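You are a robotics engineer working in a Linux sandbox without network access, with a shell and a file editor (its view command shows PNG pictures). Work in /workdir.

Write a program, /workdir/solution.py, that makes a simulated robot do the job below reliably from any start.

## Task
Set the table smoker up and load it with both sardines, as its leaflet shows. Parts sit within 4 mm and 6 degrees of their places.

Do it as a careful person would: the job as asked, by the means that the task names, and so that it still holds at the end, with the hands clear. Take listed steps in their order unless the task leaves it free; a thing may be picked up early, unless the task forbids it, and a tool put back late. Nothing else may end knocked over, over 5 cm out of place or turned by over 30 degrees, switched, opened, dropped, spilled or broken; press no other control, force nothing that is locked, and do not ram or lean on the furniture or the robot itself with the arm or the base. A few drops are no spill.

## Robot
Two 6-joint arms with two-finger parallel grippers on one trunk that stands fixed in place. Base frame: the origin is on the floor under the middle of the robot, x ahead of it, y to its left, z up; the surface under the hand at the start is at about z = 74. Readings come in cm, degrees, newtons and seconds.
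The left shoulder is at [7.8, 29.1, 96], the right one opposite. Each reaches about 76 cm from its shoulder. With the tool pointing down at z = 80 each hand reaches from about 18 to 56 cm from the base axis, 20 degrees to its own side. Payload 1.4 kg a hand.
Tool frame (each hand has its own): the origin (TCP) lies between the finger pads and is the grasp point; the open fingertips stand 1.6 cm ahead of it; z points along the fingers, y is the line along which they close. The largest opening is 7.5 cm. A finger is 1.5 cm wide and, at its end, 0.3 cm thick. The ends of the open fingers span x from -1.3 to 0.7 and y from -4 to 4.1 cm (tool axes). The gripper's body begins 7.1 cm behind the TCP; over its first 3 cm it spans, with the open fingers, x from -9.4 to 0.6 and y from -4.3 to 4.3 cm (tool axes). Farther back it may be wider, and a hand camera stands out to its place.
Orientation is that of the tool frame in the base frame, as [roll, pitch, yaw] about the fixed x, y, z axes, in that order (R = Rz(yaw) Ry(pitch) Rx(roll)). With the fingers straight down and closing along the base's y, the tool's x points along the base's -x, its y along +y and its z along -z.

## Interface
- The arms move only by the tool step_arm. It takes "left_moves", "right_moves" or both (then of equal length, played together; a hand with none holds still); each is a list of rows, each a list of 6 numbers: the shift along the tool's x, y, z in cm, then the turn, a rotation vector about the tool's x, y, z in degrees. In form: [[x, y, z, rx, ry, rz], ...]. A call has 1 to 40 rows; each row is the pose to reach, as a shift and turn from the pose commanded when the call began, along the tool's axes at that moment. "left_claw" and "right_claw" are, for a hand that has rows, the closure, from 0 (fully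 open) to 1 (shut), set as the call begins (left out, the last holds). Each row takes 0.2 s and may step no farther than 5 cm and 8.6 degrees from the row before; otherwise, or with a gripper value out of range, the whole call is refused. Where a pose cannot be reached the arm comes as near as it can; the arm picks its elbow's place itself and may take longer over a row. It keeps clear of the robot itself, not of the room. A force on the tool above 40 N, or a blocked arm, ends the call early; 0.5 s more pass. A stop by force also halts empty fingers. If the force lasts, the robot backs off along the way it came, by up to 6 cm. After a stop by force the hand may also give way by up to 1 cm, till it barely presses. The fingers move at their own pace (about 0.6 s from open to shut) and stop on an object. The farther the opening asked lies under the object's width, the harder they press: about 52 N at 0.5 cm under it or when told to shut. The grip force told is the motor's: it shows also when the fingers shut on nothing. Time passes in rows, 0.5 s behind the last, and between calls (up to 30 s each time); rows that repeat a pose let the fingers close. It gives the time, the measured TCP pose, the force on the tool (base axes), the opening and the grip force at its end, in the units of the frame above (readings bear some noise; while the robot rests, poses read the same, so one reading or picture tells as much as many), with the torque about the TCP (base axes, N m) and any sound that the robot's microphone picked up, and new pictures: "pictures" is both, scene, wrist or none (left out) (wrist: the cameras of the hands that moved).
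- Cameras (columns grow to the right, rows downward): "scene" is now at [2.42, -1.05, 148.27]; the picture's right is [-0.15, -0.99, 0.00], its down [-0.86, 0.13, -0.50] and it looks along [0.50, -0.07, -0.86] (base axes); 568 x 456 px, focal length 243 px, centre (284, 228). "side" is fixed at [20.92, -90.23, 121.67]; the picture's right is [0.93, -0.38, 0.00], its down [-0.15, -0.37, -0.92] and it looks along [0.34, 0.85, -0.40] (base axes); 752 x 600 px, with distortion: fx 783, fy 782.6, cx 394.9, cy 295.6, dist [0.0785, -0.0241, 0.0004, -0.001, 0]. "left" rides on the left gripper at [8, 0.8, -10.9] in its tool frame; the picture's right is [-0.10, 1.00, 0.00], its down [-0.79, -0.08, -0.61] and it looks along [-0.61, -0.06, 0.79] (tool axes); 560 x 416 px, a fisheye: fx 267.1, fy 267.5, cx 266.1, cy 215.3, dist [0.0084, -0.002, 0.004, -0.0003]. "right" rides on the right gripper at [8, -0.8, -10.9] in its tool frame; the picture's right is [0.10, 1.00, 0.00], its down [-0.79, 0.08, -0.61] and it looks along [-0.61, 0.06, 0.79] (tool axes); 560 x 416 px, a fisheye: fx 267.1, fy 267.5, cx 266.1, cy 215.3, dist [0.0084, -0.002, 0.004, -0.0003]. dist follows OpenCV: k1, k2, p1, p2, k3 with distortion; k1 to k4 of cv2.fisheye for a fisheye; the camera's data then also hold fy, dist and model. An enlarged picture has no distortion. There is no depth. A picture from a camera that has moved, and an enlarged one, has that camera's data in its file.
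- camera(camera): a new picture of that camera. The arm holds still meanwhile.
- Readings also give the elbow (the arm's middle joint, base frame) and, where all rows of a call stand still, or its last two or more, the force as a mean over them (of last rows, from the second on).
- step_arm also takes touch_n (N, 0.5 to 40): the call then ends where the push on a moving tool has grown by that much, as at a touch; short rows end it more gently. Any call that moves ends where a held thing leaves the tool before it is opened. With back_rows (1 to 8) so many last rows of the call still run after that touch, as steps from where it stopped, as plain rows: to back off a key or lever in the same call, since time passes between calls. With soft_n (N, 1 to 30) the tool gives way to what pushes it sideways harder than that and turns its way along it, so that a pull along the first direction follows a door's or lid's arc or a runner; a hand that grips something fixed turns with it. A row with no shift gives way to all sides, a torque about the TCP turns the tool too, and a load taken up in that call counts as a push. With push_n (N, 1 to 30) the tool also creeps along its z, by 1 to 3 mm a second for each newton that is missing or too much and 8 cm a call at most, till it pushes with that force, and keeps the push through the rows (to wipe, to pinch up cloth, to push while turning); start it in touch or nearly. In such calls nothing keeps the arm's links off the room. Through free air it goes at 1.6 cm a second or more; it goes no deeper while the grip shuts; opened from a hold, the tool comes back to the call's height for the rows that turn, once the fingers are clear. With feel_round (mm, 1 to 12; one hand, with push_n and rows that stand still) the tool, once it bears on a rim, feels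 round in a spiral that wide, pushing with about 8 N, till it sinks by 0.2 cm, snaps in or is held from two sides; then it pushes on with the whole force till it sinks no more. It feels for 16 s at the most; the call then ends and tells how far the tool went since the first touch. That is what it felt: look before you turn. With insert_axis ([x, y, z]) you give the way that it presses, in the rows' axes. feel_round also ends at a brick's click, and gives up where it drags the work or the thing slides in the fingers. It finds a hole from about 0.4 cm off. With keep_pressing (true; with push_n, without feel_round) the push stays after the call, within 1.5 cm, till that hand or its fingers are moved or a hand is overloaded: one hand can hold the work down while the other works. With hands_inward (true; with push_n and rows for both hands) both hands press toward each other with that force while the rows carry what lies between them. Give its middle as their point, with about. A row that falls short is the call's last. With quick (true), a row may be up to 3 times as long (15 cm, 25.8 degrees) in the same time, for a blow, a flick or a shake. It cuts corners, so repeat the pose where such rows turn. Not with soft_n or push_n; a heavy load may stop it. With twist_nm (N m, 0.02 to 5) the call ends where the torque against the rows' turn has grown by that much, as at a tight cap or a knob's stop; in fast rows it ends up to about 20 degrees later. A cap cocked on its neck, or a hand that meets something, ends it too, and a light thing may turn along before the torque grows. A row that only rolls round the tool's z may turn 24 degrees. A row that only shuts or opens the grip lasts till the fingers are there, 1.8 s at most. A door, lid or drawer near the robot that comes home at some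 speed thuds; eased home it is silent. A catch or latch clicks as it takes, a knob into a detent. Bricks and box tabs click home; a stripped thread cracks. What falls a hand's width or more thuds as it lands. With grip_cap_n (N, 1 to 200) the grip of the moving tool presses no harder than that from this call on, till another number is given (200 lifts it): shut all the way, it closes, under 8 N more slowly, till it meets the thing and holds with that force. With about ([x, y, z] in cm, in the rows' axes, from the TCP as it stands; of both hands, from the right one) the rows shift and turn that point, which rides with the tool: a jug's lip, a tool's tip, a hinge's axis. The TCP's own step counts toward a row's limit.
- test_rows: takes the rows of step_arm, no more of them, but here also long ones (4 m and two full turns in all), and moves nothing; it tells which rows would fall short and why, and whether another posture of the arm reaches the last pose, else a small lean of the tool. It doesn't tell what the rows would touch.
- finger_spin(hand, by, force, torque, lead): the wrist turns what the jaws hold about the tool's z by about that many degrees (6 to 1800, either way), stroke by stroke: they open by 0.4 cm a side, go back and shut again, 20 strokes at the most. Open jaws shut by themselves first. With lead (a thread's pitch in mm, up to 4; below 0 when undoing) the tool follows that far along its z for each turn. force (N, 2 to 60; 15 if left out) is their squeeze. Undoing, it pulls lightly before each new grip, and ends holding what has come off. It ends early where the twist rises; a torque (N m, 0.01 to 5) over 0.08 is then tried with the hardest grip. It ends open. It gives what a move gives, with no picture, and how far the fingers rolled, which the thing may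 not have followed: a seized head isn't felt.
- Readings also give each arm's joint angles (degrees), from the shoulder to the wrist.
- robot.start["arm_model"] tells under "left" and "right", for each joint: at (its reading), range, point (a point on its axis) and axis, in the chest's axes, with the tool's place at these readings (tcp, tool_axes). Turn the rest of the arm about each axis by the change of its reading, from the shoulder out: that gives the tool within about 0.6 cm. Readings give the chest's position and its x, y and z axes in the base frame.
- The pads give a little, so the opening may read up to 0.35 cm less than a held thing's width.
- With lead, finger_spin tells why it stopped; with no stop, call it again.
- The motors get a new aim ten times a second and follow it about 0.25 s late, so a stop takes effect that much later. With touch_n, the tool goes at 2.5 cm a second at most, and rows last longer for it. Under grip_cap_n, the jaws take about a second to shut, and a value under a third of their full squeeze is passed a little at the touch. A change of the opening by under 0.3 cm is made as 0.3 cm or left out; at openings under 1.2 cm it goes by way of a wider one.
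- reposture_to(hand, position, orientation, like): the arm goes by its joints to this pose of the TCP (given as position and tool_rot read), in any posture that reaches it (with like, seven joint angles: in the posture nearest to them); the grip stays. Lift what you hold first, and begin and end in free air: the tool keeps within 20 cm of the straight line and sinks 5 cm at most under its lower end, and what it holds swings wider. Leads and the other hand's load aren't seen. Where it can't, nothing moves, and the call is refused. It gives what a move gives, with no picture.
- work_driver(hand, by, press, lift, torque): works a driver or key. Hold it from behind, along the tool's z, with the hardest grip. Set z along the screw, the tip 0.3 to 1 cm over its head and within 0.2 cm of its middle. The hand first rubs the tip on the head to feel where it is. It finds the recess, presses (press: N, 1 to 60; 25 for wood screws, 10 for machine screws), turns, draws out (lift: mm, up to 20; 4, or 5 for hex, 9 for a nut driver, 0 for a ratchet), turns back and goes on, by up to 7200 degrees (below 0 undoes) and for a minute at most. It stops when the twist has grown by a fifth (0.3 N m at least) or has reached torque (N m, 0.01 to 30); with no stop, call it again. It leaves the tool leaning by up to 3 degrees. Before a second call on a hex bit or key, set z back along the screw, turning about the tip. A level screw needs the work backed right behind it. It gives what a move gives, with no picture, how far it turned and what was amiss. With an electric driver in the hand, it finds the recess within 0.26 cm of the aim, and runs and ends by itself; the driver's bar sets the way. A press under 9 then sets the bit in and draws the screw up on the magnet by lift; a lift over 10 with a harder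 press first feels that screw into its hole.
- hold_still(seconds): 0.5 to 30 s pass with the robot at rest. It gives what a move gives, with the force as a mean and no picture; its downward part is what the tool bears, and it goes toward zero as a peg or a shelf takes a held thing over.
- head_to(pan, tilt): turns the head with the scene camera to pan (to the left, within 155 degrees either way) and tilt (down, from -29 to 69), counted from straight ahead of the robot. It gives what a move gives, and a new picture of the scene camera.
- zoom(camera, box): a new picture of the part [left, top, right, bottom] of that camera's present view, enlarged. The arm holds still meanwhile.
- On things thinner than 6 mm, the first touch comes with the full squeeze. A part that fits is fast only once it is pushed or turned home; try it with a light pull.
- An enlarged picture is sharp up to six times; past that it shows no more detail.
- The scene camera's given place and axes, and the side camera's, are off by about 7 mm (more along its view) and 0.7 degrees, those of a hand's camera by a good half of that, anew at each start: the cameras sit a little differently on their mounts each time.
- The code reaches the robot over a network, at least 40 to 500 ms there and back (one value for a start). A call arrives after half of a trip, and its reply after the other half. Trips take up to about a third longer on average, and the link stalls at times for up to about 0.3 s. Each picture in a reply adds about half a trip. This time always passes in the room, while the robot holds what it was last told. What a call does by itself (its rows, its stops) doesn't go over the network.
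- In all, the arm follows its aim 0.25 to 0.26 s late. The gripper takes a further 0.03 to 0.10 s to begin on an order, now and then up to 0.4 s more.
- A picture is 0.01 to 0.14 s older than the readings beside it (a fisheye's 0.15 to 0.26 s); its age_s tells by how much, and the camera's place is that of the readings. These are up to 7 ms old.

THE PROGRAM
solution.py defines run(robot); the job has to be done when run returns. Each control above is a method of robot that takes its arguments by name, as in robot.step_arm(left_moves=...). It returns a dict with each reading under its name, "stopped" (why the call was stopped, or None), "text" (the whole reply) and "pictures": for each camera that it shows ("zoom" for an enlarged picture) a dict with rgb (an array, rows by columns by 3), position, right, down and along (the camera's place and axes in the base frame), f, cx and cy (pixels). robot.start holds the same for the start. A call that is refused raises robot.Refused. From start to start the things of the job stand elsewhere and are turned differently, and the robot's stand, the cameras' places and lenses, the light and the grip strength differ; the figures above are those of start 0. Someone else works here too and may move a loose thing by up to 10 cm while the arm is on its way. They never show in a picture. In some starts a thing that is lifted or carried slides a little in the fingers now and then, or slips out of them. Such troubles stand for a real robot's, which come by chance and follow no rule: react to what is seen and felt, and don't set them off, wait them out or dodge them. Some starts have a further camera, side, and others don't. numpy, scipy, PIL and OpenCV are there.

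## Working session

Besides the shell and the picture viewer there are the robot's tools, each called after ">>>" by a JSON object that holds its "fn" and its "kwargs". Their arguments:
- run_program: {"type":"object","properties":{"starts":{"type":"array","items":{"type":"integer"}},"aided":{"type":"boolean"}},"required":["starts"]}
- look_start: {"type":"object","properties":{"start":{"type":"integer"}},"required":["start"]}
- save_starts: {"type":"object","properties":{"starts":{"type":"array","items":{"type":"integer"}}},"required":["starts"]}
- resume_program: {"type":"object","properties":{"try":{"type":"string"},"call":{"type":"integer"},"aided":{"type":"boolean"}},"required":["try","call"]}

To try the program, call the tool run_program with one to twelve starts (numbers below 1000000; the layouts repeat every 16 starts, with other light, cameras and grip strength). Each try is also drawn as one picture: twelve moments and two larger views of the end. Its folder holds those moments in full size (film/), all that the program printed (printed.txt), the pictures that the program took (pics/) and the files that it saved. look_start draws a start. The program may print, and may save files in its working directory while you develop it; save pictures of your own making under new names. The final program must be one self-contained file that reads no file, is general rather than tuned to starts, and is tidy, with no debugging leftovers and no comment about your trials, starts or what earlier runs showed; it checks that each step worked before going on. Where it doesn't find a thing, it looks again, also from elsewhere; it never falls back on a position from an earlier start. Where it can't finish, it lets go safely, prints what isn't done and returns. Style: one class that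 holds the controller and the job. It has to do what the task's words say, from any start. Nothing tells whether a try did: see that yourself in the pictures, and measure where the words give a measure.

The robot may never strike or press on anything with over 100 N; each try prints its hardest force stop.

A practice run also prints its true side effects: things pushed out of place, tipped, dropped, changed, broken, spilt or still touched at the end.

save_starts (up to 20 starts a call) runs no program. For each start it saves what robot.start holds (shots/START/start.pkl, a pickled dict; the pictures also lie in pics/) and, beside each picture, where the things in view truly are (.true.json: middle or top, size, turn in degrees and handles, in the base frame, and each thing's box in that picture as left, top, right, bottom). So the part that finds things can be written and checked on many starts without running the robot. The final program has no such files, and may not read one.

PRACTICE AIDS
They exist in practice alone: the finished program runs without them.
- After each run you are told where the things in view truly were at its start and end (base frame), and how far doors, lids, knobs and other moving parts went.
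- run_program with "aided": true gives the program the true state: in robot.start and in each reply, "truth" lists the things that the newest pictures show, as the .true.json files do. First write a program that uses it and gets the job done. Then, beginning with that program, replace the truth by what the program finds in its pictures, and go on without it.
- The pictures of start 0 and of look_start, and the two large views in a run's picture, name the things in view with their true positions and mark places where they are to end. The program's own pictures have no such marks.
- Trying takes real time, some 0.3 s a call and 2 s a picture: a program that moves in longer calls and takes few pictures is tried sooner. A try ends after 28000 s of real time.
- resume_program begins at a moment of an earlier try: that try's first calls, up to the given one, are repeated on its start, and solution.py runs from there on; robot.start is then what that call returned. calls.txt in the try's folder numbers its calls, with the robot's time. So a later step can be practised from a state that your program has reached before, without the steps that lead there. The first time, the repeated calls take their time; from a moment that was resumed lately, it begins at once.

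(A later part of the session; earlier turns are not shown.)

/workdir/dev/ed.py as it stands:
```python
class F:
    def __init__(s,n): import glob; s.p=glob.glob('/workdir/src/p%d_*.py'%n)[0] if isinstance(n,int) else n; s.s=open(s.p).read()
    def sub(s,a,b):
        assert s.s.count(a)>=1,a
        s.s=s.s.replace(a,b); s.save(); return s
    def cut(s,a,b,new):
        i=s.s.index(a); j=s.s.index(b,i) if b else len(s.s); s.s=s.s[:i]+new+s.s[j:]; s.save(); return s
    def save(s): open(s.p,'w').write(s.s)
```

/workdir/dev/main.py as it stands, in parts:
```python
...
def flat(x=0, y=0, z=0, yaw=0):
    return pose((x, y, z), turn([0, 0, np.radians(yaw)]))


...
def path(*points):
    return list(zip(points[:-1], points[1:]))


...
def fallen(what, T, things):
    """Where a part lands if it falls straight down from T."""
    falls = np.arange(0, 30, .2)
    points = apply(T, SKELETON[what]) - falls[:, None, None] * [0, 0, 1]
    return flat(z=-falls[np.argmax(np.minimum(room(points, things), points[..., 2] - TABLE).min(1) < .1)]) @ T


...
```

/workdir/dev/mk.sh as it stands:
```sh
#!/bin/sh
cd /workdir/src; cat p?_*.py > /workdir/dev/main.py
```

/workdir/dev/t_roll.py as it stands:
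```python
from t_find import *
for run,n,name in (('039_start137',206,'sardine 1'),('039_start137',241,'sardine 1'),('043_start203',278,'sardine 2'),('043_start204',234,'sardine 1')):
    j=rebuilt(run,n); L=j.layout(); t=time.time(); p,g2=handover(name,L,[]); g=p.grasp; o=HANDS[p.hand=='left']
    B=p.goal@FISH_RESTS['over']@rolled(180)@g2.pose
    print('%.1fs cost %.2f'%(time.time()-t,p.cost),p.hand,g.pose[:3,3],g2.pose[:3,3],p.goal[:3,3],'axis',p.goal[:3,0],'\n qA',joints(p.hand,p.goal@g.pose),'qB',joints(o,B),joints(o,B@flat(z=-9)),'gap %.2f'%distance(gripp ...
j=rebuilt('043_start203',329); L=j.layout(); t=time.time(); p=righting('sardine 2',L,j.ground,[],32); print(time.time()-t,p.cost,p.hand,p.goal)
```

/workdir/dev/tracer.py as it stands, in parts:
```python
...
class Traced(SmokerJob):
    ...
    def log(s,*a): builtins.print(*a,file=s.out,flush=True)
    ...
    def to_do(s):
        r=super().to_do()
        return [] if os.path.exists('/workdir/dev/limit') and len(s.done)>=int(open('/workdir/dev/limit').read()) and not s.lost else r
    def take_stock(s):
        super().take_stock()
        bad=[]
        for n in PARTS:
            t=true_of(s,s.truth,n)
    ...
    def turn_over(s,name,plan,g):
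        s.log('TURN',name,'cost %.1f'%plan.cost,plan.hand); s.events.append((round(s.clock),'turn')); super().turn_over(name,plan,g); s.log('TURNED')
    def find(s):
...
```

>>> {"fn": "resume_program", "kwargs": {"try": "039_start137", "call": 462, "aided": true}}

```text
start 137: the program ran to its end; ended at 1085 s after 177 calls; force stops 0; side effects: none; picture: runs/044_start137/film.png
truly, at the start (base frame, cm): smoker stand middle [58.1, 1.3, 77.7], turned 97.0 degrees; spirit burner middle [45.1, -7.8, 75.8], turned -102.0 degrees; smoke pan middle [58.0, 28.6, 77.9], turned -94.0 degrees; wood chip cup middle [36.2, -7.9, 75.0], turned 71.0 degrees; drip plate middle [59.9, -22.4, 75.7], turned -3.0 degrees; wire rack middle [42.8, -24.7, 75.5], turned -85.0 degrees; sardine middle [37.6, 5.9, 75.2], turned -84.0 degrees; sardine middle [43.2, 6.5, 75.2], turned -84.0 degrees; smoker lid middle [39.8, 29.5, 75.9], turned -173.0 degrees; wall clamp middle [42.4, -43.3, 76.5], turned 0.0 degrees; wall clamp middle [42.4, -53.7, 76.5], turned 0.0 degrees; end wall middle [47.2, -44.0, 78.5], turned -90.0 degrees; end wall middle [47.2, -53.0, 78.5], turned -90.0 degrees; long wall middle [52.0, -48.5, 78.5], turned -90.0 degrees; draining rack middle [49.6, -48.5, 75.0], turned -90.0 degrees; sardine tray middle [40.4, 6.2, 74.4], turned -84.0 degrees
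truly, at the end (base frame, cm): smoker stand middle [52.4, -7.0, 77.7], turned 39.0 degrees; spirit burner middle [52.4, -6.9, 76.4], turned -93.0 degrees; smoke pan middle [52.4, -7.0, 84.1], turned -141.0 degrees; drip plate middle [52.4, -6.8, 82.3], turned 39.0 degrees; wire rack middle [52.5, -6.9, 85.7], turned -140.0 degrees; sardine middle [37.3, 6.2, 75.2], turned -79.0 degrees; sardine middle [54.2, -9.1, 85.4], turned -141.0 degrees; smoker lid middle [39.8, 29.5, 75.9], turned -173.0 degrees; wall clamp middle [42.4, -43.3, 76.5], turned 0.0 degrees; end wall middle [47.2, -44.0, 78.5], turned -90.0 degrees; wall clamp middle [42.4, -53.7, 76.5], turned 0.0 degrees; end wall middle [47.2, -53.0, 78.5], turned -90.0 degrees; long wall middle [52.0, -48.5, 78.5], turned -90.0 degrees; draining rack middle [49.6, -48.5, 75.0], turned -90.0 degrees; long wall middle [56.8, -48.5, 78.5], turned -90.0 degrees; sardine tray middle [40.4, 6.2, 74.4], turned -84.0 degrees
done 6 looks 70 real 514 [(752, 'turn'), (796, 'left  10 (left hand): held thing left tool; co'), (809, 'turn'), (854, 'left  31 (left hand): held thing left tool; co'), (924, 'put sardine 1'), (990, 'right  10 (right hand): held thing left tool; '), (1083, 'The smoker is set up and loaded.')]
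```

```bash
cd /workdir/dev; grep -v "drive\|  ->" ../runs/044_start137/trace.txt | cut -c1-170 | head -150
```

```text
REST sardine 1 flat -> over true tilt 167
   #1 s sar1*76 [-.02 -.04 .03][-0.0 0.1 0.1] 
FOUND sar[42 6]-63 missing 
TURN sardine 1 cost 1.5 left
PICK sardine 1 left lean 15 [-2.3 0.0 1.9] side 117 t=752
  move l 25 dq [-50.6 30.3 -9.7 -35.4 -4.3 11.8] qerr [-0.2 0.0 0.2 -0.2 -0.2 0.2] err [-.12 -.13 -.10] F [-0 0 3]
  grip left 3.3 -> 3.29 0.1
   #2 l sar1*91 [-.27 .09 .16][-1.5 -0.6 -0.1] 
  move l 8 dq [0.5 3.7 5.4 -10.1 -1.1 0.4] qerr [0.0 -0.1 0.1 0.1 0.3 -0.2] err [.00 .11 .05] F [-0 -1 3]
   #3 l sar1*84 [.22 -.06 -.08][-0.1 0.1 -0.2] 
   #4 l sar1*90 [.05 .14 -.05][-0.1 -0.1 0.0] 
 steer left 5 [-.04 -.02] side 0.05 z[-.12 -.10]
 lower left 0.1 3 [.03 -.04] side 0.07 z[-.04 -.02] F [-3 2 2]
   #5 l sar1*77 [-.05 -.15 .01][0.1 0.1 -0.1] 
  grip left 0.0 -> 2.53 6.1
DROP sardine 1 from 78.0 [42.0 6.2 73.6]
TROUBLE the left hand was stopped: stopped in row 10 (left hand): the held thing left the tool; th
 relax left
  grip left 3.3 -> 3.29 0.0
  move l 12 dq [-0.0 -5.2 -5.4 10.6 0.0 0.0] qerr [0.1 -0.2 -0.0 -0.4 -0.0 0.1] err [.20 -.06 .16] F [1 -0 -4]
   #6 l sar1*80 [.56 .01 -1.17][-0.7 10.7 -6.0] 
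  move l 24 dq [47.6 -29.3 11.6 32.3 8.5 -14.5] qerr [0.3 0.4 0.1 0.3 -0.3 0.3] err [-.15 .01 -.16] F [-4 -1 -2]
   #7 s   
   #8 s   
   #9 s sar1*89 [-.01 .01 -.01][-0.1 0.2 -0.3] 
TURN sardine 1 cost 2.1 left
PICK sardine 1 left lean 35 [-2.7 0.0 1.9] side 130 t=809
  move l 25 dq [-45.6 16.7 18.0 -69.0 -10.4 1.0] qerr [-0.1 0.3 -0.3 0.5 0.1 -0.1] err [-.11 .02 -.17] F [0 0 2]
  grip left 3.3 -> 3.29 0.0
   #10 l bur 42 sar1*86 [-.36 .05 .27][-0.6 -0.6 -0.3] 
  move l 8 dq [-0.1 7.4 3.6 -11.8 -0.8 -0.0] qerr [-0.1 -0.3 0.8 -0.5 0.0 -0.2] err [-.27 .06 -.05] F [-1 1 3]
   #11 l sar1*74 [-.01 .04 -.01][0.0 0.1 0.1] 
   #12 l sar1*75 [.04 -.04 -.02][-0.0 -0.1 0.2] 
 steer left 1 [.06 -.01] side 0.07 z[-.11 -.10]
 lower left 0.1 3 [.01 .00] side 0.01 z[.02 .02] F [0 1 2]
   #13 l sar1*60 [.04 -.01 -.02][-0.2 -0.0 -0.3] 
  grip left 0.0 -> 2.67 3.2
  move l 9 dq [0.0 -6.4 -1.5 7.8 -0.0 0.0] qerr [0.1 -0.3 -0.2 -0.6 0.0 0.1] err [.46 -.13 .42] F [-1 -0 -4]
   #14 l sar1*64 [.03 .13 -.03][-2.1 0.3 0.9] 
  !! {'heard': 'thud'}
DROP sardine 1 from 100.7 [41.4 0.4 78.1]
TROUBLE the left hand was stopped: stopped in row 31 (left hand): the held thing left the tool; th
 relax left
  grip left 3.3 -> 3.29 0.1
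  move l 12 dq [0.0 -2.9 -9.4 12.2 -0.0 0.0] qerr [0.1 -0.3 0.4 -0.2 0.0 -0.0] err [-.08 .08 -.04] F [0 -2 -4]
   #15 l sar1*31 [-.21 -1.17 1.41][-0.1 -2.6 -0.9] 
  move l 24 dq [34.3 -10.4 6.8 49.2 53.0 86.1] qerr [0.1 -0.1 -0.5 0.0 -0.1 -0.1] err [.20 .05 .20] F [5 1 2]
   #16 s sar2 29 sar1 27  
   #17 s sar2 30  
   #18 s sar2 24 sar1 36 tra*93 [-.00 .00 -.00][0.0 -0.0 0.0] 
   #19 s sar2 25 sar1*13 [.00 .00 .00][0.0 -0.0 -0.0] 
   #20 s sar1 34 sar2J*71 [-.28 .27 -.18][0.0 -3.0 -4.5] 
   #21 s sar1*64 [-.14 .93 -.62][0.0 -1.5 -2.2] 
   #22 s sar1*64 [-.24 .75 -.50][0.0 -0.9 -1.3] 
   #23 s sar1*67 [-.17 .74 -.49][0.0 -1.3 -2.0] 
   #24 s sar1*67 [-.17 .75 -.50][0.0 -1.3 -2.0] 
   #25 s sar1*64 [-.00 .05 -.03][0.0 -0.0 -0.1] 
REST sardine 1 over -> flat true tilt 11
   #26 s sar1*72 [.01 .17 -.11][0.0 -0.0 -0.0] 
FOUND sar[34 -0]-5 missing 
PICK sardine 1 right lean 5 [-1.2 -0.0 1.8] side 175 t=867
  move r 28 dq [61.4 38.0 -18.8 -22.2 -3.3 66.2] qerr [-0.2 0.0 -0.1 -0.4 -0.2 0.1] err [.28 .03 -.00] F [1 -0 3]
  grip right 3.3 -> 3.33 0.2
   #27 r sar1*63 [.11 -.04 -.28][0.4 0.0 -0.2] 
  move r 8 dq [0.3 4.8 3.1 -7.0 0.7 0.0] qerr [-0.1 0.0 -0.3 0.2 0.4 0.0] err [.01 .12 .11] F [1 -0 2]
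   #28 r sar1*57 [.08 -.01 -.08][0.5 0.2 0.1] 
   #29 r sar1J*68 [.11 -.55 -.49][-0.0 1.5 -1.7] 
   #30 r sar1*59 [.04 .14 -.06][-0.2 0.1 -0.0] 
 steer right 3 [.15 .15] side 0.22 z[-.20 -.15]
 lower right 0.1 3 [.20 .21] side 0.31 z[-.02 .06] F [-2 -2 2]
   #31 r sar1*65 [-.04 -.10 .07][0.1 0.0 -0.1] 
  grip right 0.0 -> 2.69 2.4
  move r 9 dq [0.0 -4.0 -1.8 5.8 0.0 -0.0] qerr [-0.1 0.1 -0.4 0.1 -0.0 -0.0] err [.16 .06 .03] F [0 0 -3]
   #32 r sar1J*88 [-.10 .52 -.46][-7.8 -2.6 0.3] 
PUT sardine 1 [38.0 -28.0 74.0] 100
  move r 56 dq [-33.2 -18.6 33.6 -13.3 -3.1 -137.4] qerr [-0.1 -0.1 0.6 -0.8 0.3 -0.2] err [-.09 -.01 -.20] F [-0 0 2]
   #33 r sar1*90 [.02 -.01 .02][-0.0 0.4 -0.3] 
   #34 s  [.00 .00 .00][0.0 0.0 0.0] 
  move r 6 dq [0.2 3.9 0.8 -5.5 0.4 1.0] qerr [0.3 0.1 -0.2 0.3 -0.1 0.3] err [-.02 .15 .01] F [1 -1 2]
   #35 r sar1*83 [.01 -.01 .03][-0.3 0.0 -0.1] 
   #36 s  [.00 .00 .00][0.0 0.0 0.0] 
  move r 4 dq [0.2 1.5 0.9 -2.7 -0.3 0.1] qerr [-0.1 -0.0 -0.3 0.5 0.2 0.0] err [-.02 -.02 .07] F [0 -1 2]
 lower sardine 1 -0.1 3 [.16 .12] side 0.20 z[.49 .60] F [-5 0 13]
 relax right
  grip right 3.3 -> 3.29 0.2
  move r 12 dq [0.0 -8.9 -2.9 11.8 -0.0 -0.0] qerr [0.0 -0.4 -0.2 0.3 -0.0 -0.0] err [.11 .03 .27] F [-0 1 -4]
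   #37 r sar1*91 [-.10 .02 -.11][0.7 1.0 -1.3] 
  move r 29 dq [-29.5 -19.1 -15.0 35.7 5.3 72.4] qerr [0.3 -0.2 0.3 0.1 0.2 0.0] err [-.12 .20 -.02] F [0 0 -3]
   #38 s   
   #39 s   
   #40 s sar1*90 [-.08 .02 .03][1.2 -0.1 0.1] 
PICK sardine 1 right lean 25 [0.1 0.0 1.9] side 101 t=962
  move r 25 dq [24.7 16.9 12.1 -30.5 -23.5 102.9] qerr [-0.0 0.0 0.2 -0.0 -0.1 -0.1] err [-.12 -.06 -.08] F [0 -1 2]
  grip right 4.3 -> 4.3 0.0
   #41 r sar1*96 [.32 -.13 -.96][1.9 0.3 -0.4] 
  move r 8 dq [0.3 6.7 2.0 -8.1 1.9 -0.1] qerr [0.1 -0.0 -0.2 0.2 -0.1 0.0] err [.04 .03 .07] F [1 -0 2]
   #42 r sar1*95 [-.03 -.21 -.08][-0.5 0.2 0.3] 
   #43 r sar1*95 [-.01 -.03 -.03][-0.1 -0.1 -0.0] 
 steer right 1 [.13 .07] side 0.15 z[-.14 -.09]
 lower right 0.1 3 [.06 -.01] side 0.08 z[-.09 -.02] F [0 -1 1]
   #44 r sar1*93 [-.03 -.05 -.01][-0.1 -0.1 -0.1] 
  grip right 0.0 -> 2.53 6.3
DROP sardine 1 from 77.8 [38.1 -27.9 73.2]
TROUBLE the right hand was stopped: stopped in row 10 (right hand): the held thing left the tool; 
 relax right
  grip right 3.3 -> 3.29 0.1
  move r 12 dq [-0.0 -6.7 -5.3 12.0 -0.0 -0.0] qerr [-0.0 -0.3 0.0 0.1 0.0 -0.0] err [-.00 -.02 .17] F [0 -0 -3]
   #45 r sar1*90 [1.77 .08 .85][-3.2 12.3 -6.0] 
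  move r 23 dq [-25.4 -15.7 -7.9 25.5 22.3 -104.5] qerr [0.2 1.0 -0.4 0.5 -0.2 0.5] err [-.02 .08 -.18] F [-4 3 -2]
   #46 s   
   #47 s   
   #48 s sar1*81 [-.09 -.05 -.14][0.8 -1.0 0.4] 
PICK sardine 1 right lean 25 [0.1 0.0 1.9] side 116 t=1003
  move r 22 dq [25.7 18.9 11.5 -38.6 -22.1 89.0] qerr [0.0 -0.4 0.3 -0.1 -0.1 0.1] err [-.04 -.02 .10] F [-1 -1 2]
  grip right 4.3 -> 4.3 0.1
   #49 r sar1*85 [.10 -.12 .44][-2.5 -0.1 0.1] 
  move r 9 dq [1.2 7.0 4.1 -11.6 -2.3 1.0] qerr [-0.1 0.2 -0.0 -0.0 0.3 -0.1] err [-.06 .03 -.13] F [0 -1 2]
   #50 r sar1*89 [.01 .53 -.47][1.3 0.8 0.2] 
   #51 r sar1*95 [-.05 .19 -.11][0.5 0.1 0.1] 
 steer right 2 [.02 .01] side 0.03 z[-.13 -.09]
 lower right 0.1 3 [.06 .02] side 0.07 z[-.01 .04] F [-1 1 2]
   #52 r sar1*94 [-.01 -.05 -.11][0.5 -0.0 -0.2] 
  grip right 0.0 -> 2.55 6.8
  move r 9 dq [0.0 -5.5 -1.8 7.3 -0.0 -0.0] qerr [0.0 0.1 -0.4 -0.1 -0.1 0.0] err [.26 .03 .07] F [-1 0 -4]
   #53 r sar1*87 [-.02 -.03 .12][-0.1 -0.6 -0.7] 
SEAT sardine 1 far [54.2 -9.3 84.6] strain 0.0
  move r 47 dq [13.0 23.9 -71.8 32.4 30.0 -87.7] qerr [-0.0 -0.8 1.1 -0.9 0.0 -0.0] err [.02 .00 .18] F [-10 -5 -3]
   #54 r sar1*71 pan*77 [.00 .00 .02][0.1 0.1 0.0] 
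   #55 s pan*84 sta*77 sar1*74 [.01 .01 -.02][-0.4 -0.4 0.2] err[-.08 -.02 .04]-0.1
  move r 5 dq [0.4 0.0 3.8 -4.3 -0.3 0.1] qerr [-0.0 0.4 -0.6 0.7 -0.4 0.2] err [-.04 -.13 -.09] F [-2 -1 -0]
   #56 r sar1*77 pan*74 [-.00 .00 .00][0.1 -0.1 -0.1] 
   #57 s pan*84 sta*79 sar1*84 [-.01 -.01 .00][-0.1 -0.1 0.0] err[-.14 -.02 .15]-0.1
   #58 r sar1*85 pan*72 [-.00 .02 .00][-0.2 -0.1 -0.2] 
   #59 s pan*81 sta*77 sar1*81 [.00 -.00 -.01][-0.0 0.0 -0.0] err[-.12 .01 .07]0.0
 steer sardine 1 2 [.07 -.02] side 0.07 z[-.38 -.28]
 lower sardine 1 2.4 3 [-.07 -.05] side 0.09 z[-.19 -.01] F [1 -0 2]
   #60 r sar1*88 pan*72 [-.00 -.01 .01][0.1 -0.1 -0.1] 
   #61 s pan*82 sta*75 sar1*84 [.00 .00 -.00][-0.0 -0.1 0.1] err[-.11 .02 .13]-0.8
 lower sardine 1 0.8 3 [.00 .00] side 0.01 z[-.38 -.16] F [11 3 -0]
   #62 r sar1*87 pan*74 [.01 -.01 .02][-0.0 0.2 0.0] 
   #63 s pan*84 sta*77 sar1*86 [-.01 -.03 .00][0.0 0.0 -0.0] err[-.19 .01 .03]0.0
 steer sardine 1 0 [.03 .02] side 0.03 z[-.39 -.17]
 lower sardine 1 0.1 1 [.13 .05] side 0.14 z[-.33 -.08] F [-0 -0 4]
   #64 r sar1*82 pan*76 [.00 -.02 -.00][-0.5 -0.0 -0.1] 
   #65 s pan*84 sta*78 sar1*88 [-.01 -.01 .01][0.1 0.0 0.0] err[-.13 .05 .01]-0.0
 relax right
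  grip right 3.3 -> 3.36 0.0
  move r 12 dq [0.0 0.7 -13.8 13.1 -0.0 -0.0] qerr [-0.1 0.0 -0.5 0.2 0.1 -0.0] err [.07 -.01 .19] F [-11 -5 -3]
   #66 r sar1*87 [-.09 -.03 -.03][-0.6 0.0 -0.0] 
  move r 24 dq [-39.2 -50.0 63.1 9.5 -6.5 -1.7] qerr [0.0 -1.0 0.6 0.1 -0.2 0.1] err [-.30 .04 .20] F [4 0 1]
```

View /workdir/runs/044_start137/film.png

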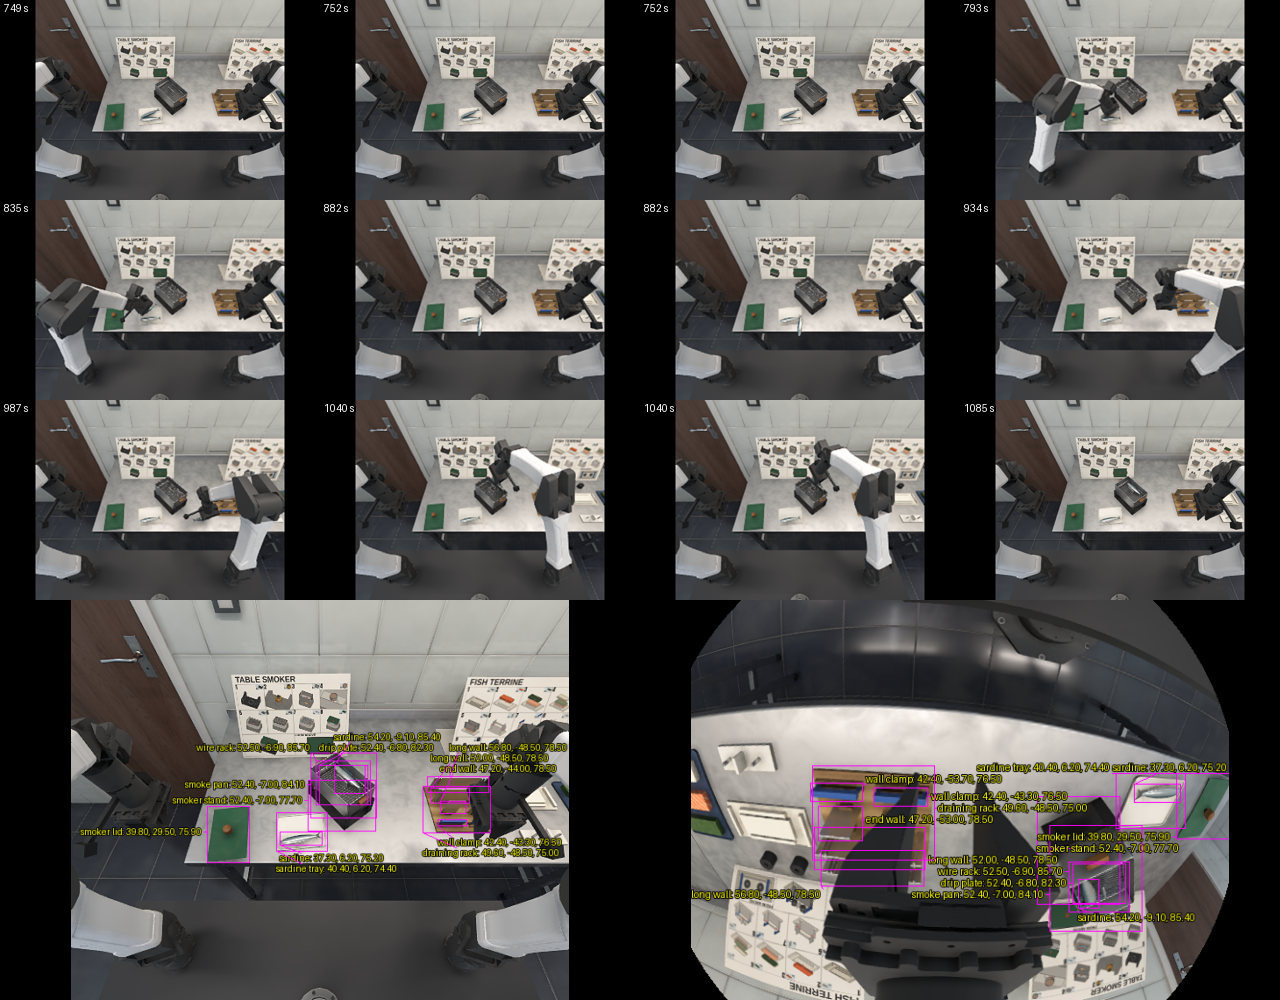

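```bash
cd /workdir/runs; for d in 03[3-9]_* 04[3]_*; do [ -f $d/trace.txt ] || continue; n=$(grep -c "^DROP" $d/trace.txt); [ $n -gt 0 ] && echo "$d: $(grep "^DROP" $d/trace.txt | awk '{printf "%s%s@%s ", substr($2,1,3), ($2=="sardine"?$3:""), ($2=="sardine"?$5:$4)}')"; done; ls -d 03[3-9]_* 043_* | wc -l; grep -A0 -h "left the tool" 044_start137/*.txt | head -3; grep -n "left the tool" -r 044_start137/calls.txt | head
```

```text
034_start78: pla@77.7 
036_start84: bur@83.2 
036_start85: sta@77.8 
036_start87: sta@80.2 
036_start92: cup@78.2 
036_start93: sta@78.1 sta@79.6 
036_start94: sta@79.6 
038_start109: pan@85.9 pla@90.5 
038_start111: bur@77.8 
038_start112: sar1@78.5 
038_start116: bur@77.4 cup@90.1 
039_start121: bur@77.5 bur@83.5 sar2@75.8 
039_start122: pla@91.5 
039_start137: sar1@78.2 
039_start138: sta@78.5 
039_start139: bur@77.2 bur@77.9 
043_start203: sta@79.8 sar2@90.8 sar2@91.8 sar2@77.5 sar2@84.0 
043_start204: pla@83.0 sar1@86.1 sar1@85.4 
043_start205: pla@91.8 
043_start208: sta@81.2 
63
TROUBLE the left hand was stopped: stopped in row 10 (left hand): the held thing left the tool; th
--
TROUBLE the left hand was stopped: stopped in row 31 (left hand): the held thing left the tool; th
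```

```bash
cd /workdir/dev; export OMP_NUM_THREADS=1; python3 ov.py 044_start137 h1.png c3 k.8 13 14 15 20r 26 27 2>&1 | tail -3; ls ../runs/044_start137/film | head -20
```

```text
00_749s.png
01_752s.png
02_752s.png
03_793s.png
04_835s.png
05_882s.png
06_882s.png
07_934s.png
08_987s.png
09_1040s.png
10_1040s.png
11_1085s.png
```

View /workdir/v/h1.png

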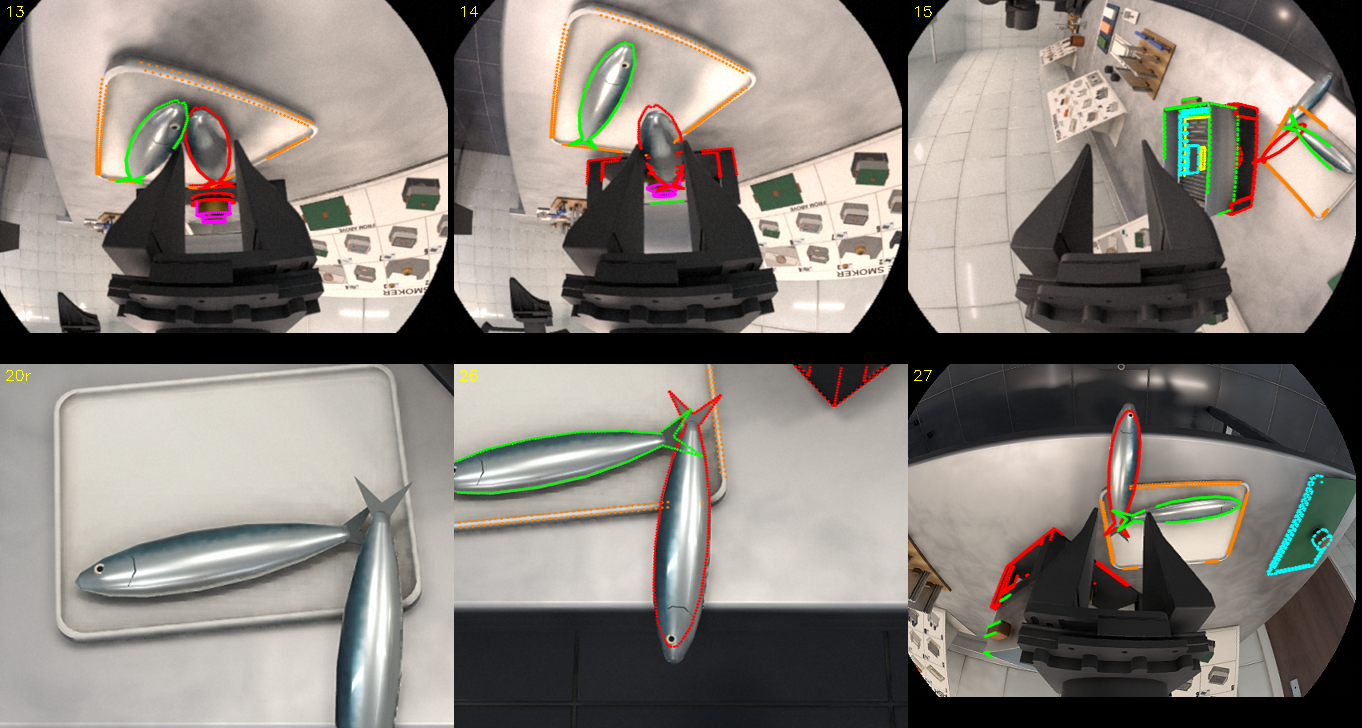

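```bash
cd /workdir/dev; export OMP_NUM_THREADS=1; cat > _e.py <<'E'
from ed import F
F(4).sub("flat(ahead, 0, 104)","flat(ahead, 0, 102)")
F(4).sub("for ahead in (34, 38, 42)","for ahead in (43, 47)")
E
python3 _e.py; sh mk.sh; sed -i "s/,('043_start204',234,'sardine 1')//" t_roll.py; python3 t_roll.py
python3 - <<'E'
s=open('tracer.py').read()
if 'dev/flip' not in s:
    s=s.replace("        r=super().to_do()\n","""        r=super().to_do()
        if os.path.exists('/workdir/dev/flip'):
            s.turns=getattr(s,'turns',0)
            if s.turns==0 and 'sardine 1' not in s.fallen: s.rest['sardine 1']='over'
            return ['sardine 1'] if s.turns<2 and s.rest['sardine 1']!='flat' else []
""")
    s=s.replace("s.log('TURNED')","s.log('TURNED'); s.turns=getattr(s,'turns',0)+1; s.fallen.add(name)")
open('tracer.py','w').write(s)
E
rm -f inject.pkl limit; touch flip
```

```text
0.1s cost 1.57 left [-0.4  0.   1.9] [-4.1  0.   1.8] [ 43.   -0.8 102.8] axis [1. 0. 0.] 
 qA [-18.6  21.5 127.  -58.5 -51.4 -90.   28.4] qB [ 22.9   4.9 131.  -29.8  41.5  74.2  26.9] [ 10.1 -10.7 139.4 -18.1  53.6  68.2  23.6] gap 1.53
0.0s cost 1.72 right [0.1 0.  1.9] [-3.7  0.   1.8] [ 47.2   0.8 101.2] axis [-1.   0.  -0.3] 
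 qA [ 17.4  32.6 120.2 -72.1  48.   83.4  30.9] qB [-16.   30.4  99.4 -26.3 -54.3 -60.5  37.9] [ -5.7  20.3 109.9 -22.1 -64.2 -55.   34.5] gap 0.84
0.1s cost 1.80 right [ 0.1 -0.   1.8] [-3.7  0.   1.8] [ 43.    0.8 101.2] axis [-1.  0. -0.] 
 qA [ 24.3  17.3 139.  -66.3  55.7 -90.   23.8] qB [-17.1  25.1 106.9 -20.4 -54.5 -68.1  35.5] [ -6.1  15.1 113.6  -8.9 -64.5 -58.6  33.2] gap 1.57
2.943281650543213 1.0 right [[  1.    0.   -0.   40. ]
 [ -0.    0.8  -0.5 -25.6]
 [ -0.    0.5   0.8  74.9]
 [  0.    0.    0.    1. ]]
```

>>> {"fn": "run_program", "kwargs": {"starts": [200], "aided": true}}

```text
start 200: the program ran to its end; ended at 353 s after 158 calls; force stops 0; side effects: none; picture: runs/045_start200/film.png
truly, at the start (base frame, cm): smoker stand middle [50.9, 3.8, 77.7], turned -94.0 degrees; spirit burner middle [35.7, -9.0, 75.8], turned -126.0 degrees; smoke pan middle [53.0, 26.9, 77.9], turned -93.0 degrees; wood chip cup middle [51.7, -12.7, 75.0], turned -82.0 degrees; drip plate middle [52.2, -23.5, 75.7], turned 6.0 degrees; wire rack middle [31.2, -26.6, 75.5], turned -120.0 degrees; sardine middle [29.1, 6.3, 75.2], turned -91.0 degrees; sardine middle [34.7, 6.2, 75.2], turned -91.0 degrees; smoker lid middle [36.8, 27.3, 75.9], turned -90.0 degrees; sardine tray middle [31.9, 6.2, 74.4], turned -91.0 degrees; wall clamp middle [32.4, -43.3, 76.5], turned 0.0 degrees; end wall middle [37.2, -44.0, 78.5], turned -90.0 degrees
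truly, at the end (base frame, cm): smoker stand middle [50.9, 3.8, 77.7], turned -94.0 degrees; spirit burner middle [35.7, -9.0, 75.8], turned -126.0 degrees; smoke pan middle [53.0, 26.9, 77.9], turned -93.0 degrees; wood chip cup middle [51.7, -12.7, 75.0], turned -82.0 degrees; drip plate middle [52.2, -23.5, 75.7], turned 6.0 degrees; wire rack middle [31.2, -26.6, 75.5], turned -120.0 degrees; sardine middle [29.1, 6.3, 75.2], turned -91.0 degrees; sardine middle [28.1, -10.4, 74.8], turned 74.0 degrees; smoker lid middle [36.8, 27.3, 75.9], turned -90.0 degrees; wall clamp middle [32.4, -43.3, 76.5], turned 0.0 degrees; end wall middle [37.2, -44.0, 78.5], turned -90.0 degrees; wall clamp middle [32.4, -53.7, 76.5], turned 0.0 degrees; long wall middle [42.0, -48.5, 78.5], turned -90.0 degrees; end wall middle [37.2, -53.0, 78.5], turned -90.0 degrees; draining rack middle [39.6, -48.5, 75.0], turned -90.0 degrees; long wall middle [46.8, -48.5, 78.5], turned -90.0 degrees
done 0 looks 76 real 460 [(4, 'turn'), (138, 'put sardine 1'), (181, 'turn'), (290, 'right hand was stopped: right hand out of reac'), (302, 'put sardine 1'), (348, 'The smoker is set up and loaded.')]
```

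```bash
cd /workdir/dev; grep -v "drive\|  ->" ../runs/045_start200/trace.txt | cut -c1-170 | sed -n '11,170p'
```

```text
FOUND sta[51 5]86 pan[53 28]87 lid[36 28]90 pla[52 -23]6 bur[35 -8]0 tra[31 7]89 sar[34 7]-91 sar[29 7]-91 rac[31 -26]60 cup[51 -12]0 missing 
TURN sardine 1 cost 1.6 left
PICK sardine 1 left lean 20 [-2.4 0.0 1.9] side 89 t=4
  move l 26 dq [-50.6 18.5 9.4 -39.3 -17.2 39.4] qerr [-0.1 0.3 0.2 0.0 -0.2 0.1] err [-.21 .03 -.25] F [0 1 2]
  grip left 4.3 -> 4.3 0.1
   #11 l sar1*74 [-.07 .56 1.32][-0.6 0.3 -1.4] 
  move l 8 dq [-0.9 7.6 1.1 -9.1 -0.2 -2.6] qerr [0.1 0.0 0.3 -0.3 0.1 -0.2] err [-.04 .11 -.13] F [-1 1 2]
   #12 l sar1*68 [-.02 .01 -.00][-0.1 0.2 -0.1] 
   #13 l sar1*68 [-.05 -.03 .02][0.0 -0.0 -0.1] 
 steer left 1 [.02 .02] side 0.04 z[.09 .11]
 lower left 0.1 4 [-.02 -.03] side 0.04 z[.11 .13] F [-0 2 2]
   #14 l sar1*65 [.04 .04 -.02][-0.1 0.1 0.2] 
  grip left 0.0 -> 2.59 8.2
  move l 9 dq [0.0 -5.1 -1.9 7.1 -0.0 0.0] qerr [0.1 -0.5 -0.1 -0.0 -0.0 -0.0] err [.19 -.11 .33] F [-1 1 -4]
   #15 l sar1*63 [-.02 .06 .04][-4.3 0.6 -0.3] 
  move l 49 dq [16.5 -3.5 11.9 -88.5 -39.2 -145.0] qerr [0.1 0.2 -0.5 0.5 -0.3 0.0] err [.11 -.03 .03] F [1 1 3]
   #16 l sar1J*64 [.02 -.04 .61][1.3 -0.4 0.2] 
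   #17 s sar1J*75 handJ* [-.64 .64 .21][0.9 -9.8 5.4] 
  grip right 5.0 -> 4.99 0.0
  move r 25 dq [24.2 11.4 30.5 -129.9 59.4 102.2] qerr [-0.1 0.6 0.0 -0.2 0.1 -0.0] err [.06 -.02 -.37] F [0 -1 3]
   #18 s sar1*77 [.00 .03 -.18][-0.3 -0.3 0.2] 
   #19 r sar1*83 [-.36 1.06 .27][-1.0 -3.9 3.0] 
  move r 36 dq [4.5 3.6 -5.1 2.2 -5.6 4.5] qerr [0.0 -0.5 0.2 0.3 -0.3 -0.3] err [-.04 -.04 .12] F [-5 -2 1]
   #20 s sar1*77 [-.00 -.01 .00][-0.0 -0.1 -0.0] 
   #21 r sar1*73 [.17 .08 .04][-0.1 0.3 0.2] 
  move r 6 dq [3.2 3.2 -3.4 -0.6 -2.9 1.3] qerr [0.1 -0.0 0.1 0.0 -0.3 0.2] err [-.01 .07 -.05] F [-4 -3 0]
   #22 s sar1*73 [-.00 .00 .00][-0.0 -0.0 -0.0] 
   #23 r sar1*65 [.01 -.01 .01][-0.1 0.1 0.1] 
   #24 s sar1*74 [.01 .01 .00][-0.0 -0.0 -0.0] 
   #25 r sar1*69 [.02 .02 -.03][0.0 0.0 0.2] 
 steer right 1 [-.10 -.04] side 0.12 z[.19 .20]
   #26 s sar1*73 [.01 .00 .00][-0.0 0.0 -0.1] 
   #27 r sar1*66 [-.02 .01 -.02][-0.0 0.0 0.1] 
   #28 s sar1*83 [.01 .01 .00][0.0 -0.1 0.1] 
   #29 r sar1*75 [-.03 .22 .09][-0.4 0.0 -0.1] 
 steer right 2 [.07 -.15] side 0.18 z[.00 .01]
  grip right 0.0 -> 2.28 4.9
  grip left 5.0 -> 4.97 0.1
  move l 15 dq [11.3 -6.6 9.9 -3.5 -11.3 -0.2] qerr [-0.0 -0.0 0.2 -0.7 -0.1 -0.6] err [-.10 .00 .10] F [4 -1 -2]
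   #30 r sar1*65 [.03 .01 -.04][0.2 0.1 0.8] 
   #31 s sar1*84 [.06 .05 -.03][0.2 -0.7 0.3] 
TURNED
  move l 24 dq [25.5 -13.5 -30.3 136.2 66.9 108.7] qerr [0.1 -0.6 0.4 -0.2 0.3 0.3] err [-.12 .14 .11] F [5 1 2]
  move r 35 dq [-34.8 -21.4 -19.7 126.9 -48.5 -103.9] qerr [0.0 -1.0 0.1 -0.2 0.4 -0.0] err [.06 .10 .36] F [5 0 2]
   #32 s   
   #33 s   
   #34 s sar2*82 [.00 -.01 -.01][0.0 -0.0 -0.0] 
PUT sardine 1 [28.0 -10.0 74.0] 80
  move r 36 dq [59.7 13.9 26.3 -57.4 10.5 -15.5] qerr [0.1 0.1 0.3 -0.3 0.0 -0.1] err [-.12 -.06 -.16] F [0 -1 2]
   #35 r sar1*75 [.01 .01 -.01][0.0 0.2 0.1] 
   #36 s  [-.02 .00 .02][-0.1 -0.0 0.0] 
  move r 7 dq [-2.2 3.9 3.0 -5.0 -0.1 -3.2] qerr [0.3 0.0 -0.1 0.1 -0.3 0.4] err [-.05 .11 .02] F [-1 2 3]
   #37 r sar1*80 [.00 .01 -.00][0.1 0.0 0.0] 
   #38 s  [-.00 -.00 -.00][-0.1 -0.0 -0.0] 
  move r 4 dq [-0.5 1.9 0.8 -2.7 -0.0 -0.2] qerr [-0.5 0.1 0.0 0.1 0.1 -0.9] err [.12 -.24 -.07] F [-1 1 2]
 lower sardine 1 -0.1 4 [.13 .09] side 0.16 z[.25 .28] F [-4 -6 18]
 relax right
  grip right 3.3 -> 3.31 0.0
  move r 12 dq [0.0 -10.1 -3.7 13.8 0.0 -0.0] qerr [-0.1 -0.5 -0.4 0.8 0.1 -0.0] err [.06 .03 .34] F [-0 -1 -3]
REST sardine 1 flat -> over true tilt 167
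   #39 r sar1*95 [.19 .14 -.10][0.1 1.3 0.6] 
  move r 25 dq [-59.2 -11.5 -25.4 53.7 -10.2 19.3] qerr [-0.0 0.3 0.0 0.2 -0.0 -0.1] err [-.11 .02 -.09] F [-4 3 -2]
   #40 s   
   #41 s   
   #42 s sar1*81 [-.01 .01 .02][-0.0 -0.0 -0.0] 
   #43 s sar2*81 [-.00 -.00 -.01][0.0 -0.0 -0.0] 
TURN sardine 1 cost 1.8 right
PICK sardine 1 right lean -10 [0.1 -0.0 1.8] side -100 t=181
  move r 24 dq [65.6 28.9 -1.4 -19.1 -5.6 -11.8] qerr [0.1 0.0 0.0 -0.3 0.1 0.3] err [-.04 .14 -.06] F [0 1 3]
  grip right 4.3 -> 4.32 0.0
   #44 r sar1*95 [-.02 -.33 -.09][0.5 0.1 -0.7] 
  move r 8 dq [-0.1 5.5 3.2 -8.7 -0.6 -0.5] qerr [-0.2 -0.3 0.2 -0.0 0.2 -0.1] err [-.01 -.10 .06] F [-1 1 2]
   #45 r sar1*89 [-.11 -.09 -.10][0.1 -0.1 0.2] 
   #46 r sar1*89 [.04 .02 -.02][-0.0 -0.0 0.1] 
 steer right 1 [.01 .06] side 0.07 z[.01 .03]
 lower right 0.1 3 [-.08 -.06] side 0.10 z[-.02 -.01] F [0 0 3]
   #47 r sar1*82 [.02 .05 -.00][-0.2 0.0 0.1] 
  grip right 0.0 -> 2.47 3.2
  move r 9 dq [0.0 -5.0 -1.4 6.4 -0.0 0.0] qerr [0.2 0.3 -0.2 0.3 -0.1 -0.1] err [-.06 .00 -.03] F [0 -0 -3]
   #48 r sar1*93 [.02 -.02 -.00][0.1 0.6 -0.1] 
  move r 61 dq [-24.2 -17.5 30.4 -114.4 60.4 -57.0] qerr [0.1 -0.0 0.4 0.5 -0.1 0.1] err [-.17 .03 -.43] F [-6 -2 2]
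   #49 r sar1*81 [.00 .00 .00][-0.1 0.0 -0.0] 
   #50 s sar1*55 [-.24 .03 -.00][-0.1 1.1 -0.8] 
  grip left 5.0 -> 4.97 0.1
  move l 21 dq [-22.7 15.2 8.0 -87.5 -66.9 -80.1] qerr [-0.1 -0.1 -0.1 0.6 0.5 0.5] err [.02 -.04 -.08] F [0 1 3]
   #51 s sar1*59 [-.04 -.02 .01][-0.1 -0.2 -0.1] 
   #52 l sar1*77 [-.25 -.22 -.15][0.4 0.8 0.8] 
  move l 8 dq [-5.4 3.0 -3.5 -1.9 5.0 -3.0] qerr [-0.0 0.1 0.4 -1.0 -0.1 -0.8] err [-.05 -.03 -.05] F [-6 2 -1]
   #53 s sar1*57 [-.01 -.02 .01][-0.0 -0.3 0.1] 
   #54 l sar1*85 [.06 -.01 -.04][0.0 0.1 -0.3] 
  move l 6 dq [-2.9 2.7 -2.7 -1.2 3.0 -1.4] qerr [0.2 -0.1 -0.1 0.0 -0.2 -0.3] err [.03 .11 .17] F [-6 4 -0]
   #55 s sar1*66 [-.01 -.01 .01][-0.0 -0.3 0.1] 
   #56 l sar1*85 [-.08 .05 .03][0.0 -0.1 0.0] 
   #57 s sar1*68 [-.01 -.00 .00][0.0 -0.2 0.1] 
   #58 l sar1*87 [-.01 -.01 -.02][0.2 -0.1 -0.1] 
 steer left 2 [-.05 .04] side 0.08 z[.12 .14]
   #59 s sar1*73 [-.00 -.01 .00][0.0 -0.1 0.0] 
   #60 l sar1*88 [-.00 .02 .00][0.0 -0.0 -0.0] 
   #61 s sar1J*71 handJ* [-.02 -.05 -.03][0.1 -1.3 0.0] 
   #62 l sar1*78 [.06 -.04 .00][0.8 -0.3 -0.0] 
 steer left 1 [.15 .06] side 0.17 z[-.14 -.13]
  grip left 0.0 -> 2.23 4.7
  grip right 5.0 -> 5.04 0.0
  move r 14 dq [-12.9 -6.0 9.3 -3.8 12.9 0.6] qerr [0.0 -0.3 -0.5 -0.4 -0.1 0.2] err [.15 .04 .63] F [4 2 -2]
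   #63 l sar1*80 [-.05 .03 .13][-0.9 2.5 1.2] 
   #64 s sar1*63 [-.19 .03 -.04][-0.1 0.6 0.5] 
TURNED
  move l 36 dq [34.4 -23.4 3.1 88.9 55.6 84.5] qerr [0.3 -0.6 0.2 -0.3 0.0 0.9] err [-.04 .19 .10] F [4 0 2]
  !! {'right hand out of reach, approached as far as the arm can': 'row 11 (row 11: joint 5, 6 at its end (1 is at the shoulder); short by 0.3 cm and 4.0 degrees)'}
TROUBLE the right hand was stopped: right hand out of reach, approached as far as the arm can
  move r 34 dq [-20.1 -8.3 -23.1 76.1 -84.8 104.9] qerr [-0.7 0.4 -0.3 -0.7 1.1 -1.7] err [.40 -.21 -.09] F [-4 3 -3]
   #65 s   
   #66 s   
   #67 s sar2*82 [-.00 -.00 -.00][0.0 -0.0 -0.0] 
PUT sardine 1 [28.0 -10.0 74.0] 80
  move l 49 dq [-79.3 51.5 -35.5 -29.8 -13.4 18.3] qerr [0.1 -0.5 0.3 -0.2 -0.2 -0.1] err [.05 -.02 .27] F [0 1 2]
   #68 l sar1*79 [.02 -.03 -.02][-0.3 -0.0 0.2] 
   #69 s sar1*94 [.01 .01 .01][-0.0 0.1 -0.3] 
  move l 5 dq [-0.0 2.2 -0.5 -1.7 -1.1 0.3] qerr [-0.1 -0.0 -0.6 -0.2 0.3 0.1] err [.23 -.35 .27] F [-3 8 2]
   #70 l sar1*67 [.01 -.02 .00][-0.2 0.0 0.2] 
   #71 s sar1*91 [.02 .01 .01][-0.2 0.1 -0.2] 
  move l 4 dq [-0.1 1.3 0.4 -0.7 -0.0 -0.1] qerr [0.0 -0.1 0.1 -0.1 -0.3 -0.0] err [-.07 -.03 -.00] F [0 0 2]
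 lower sardine 1 -0.1 3 [-.04 .11] side 0.12 z[.53 .55] F [-2 4 8]
 relax left
  grip left 3.3 -> 3.24 0.1
  move l 12 dq [0.0 -4.8 -4.2 8.9 -0.0 -0.0] qerr [-0.0 1.3 -0.5 1.2 -0.0 0.0] err [-.29 .49 -.86] F [0 1 -2]
   #72 l sar1*79 [-.16 -.17 -.30][1.2 -4.3 3.3] 
  move l 35 dq [79.6 -51.2 38.8 23.1 14.2 -18.5] qerr [-0.3 0.3 0.5 -0.1 0.1 0.1] err [-.16 -.13 -.32] F [-5 -2 -2]
   #73 s   
   #74 s   
   #75 s sar1*94 [.01 .01 .01][0.8 0.2 -0.1] 
   #76 s sar2*81 [-.00 -.00 -.00][0.0 0.0 -0.0] 
TROUBLE The smoker is set up and loaded.
END
```

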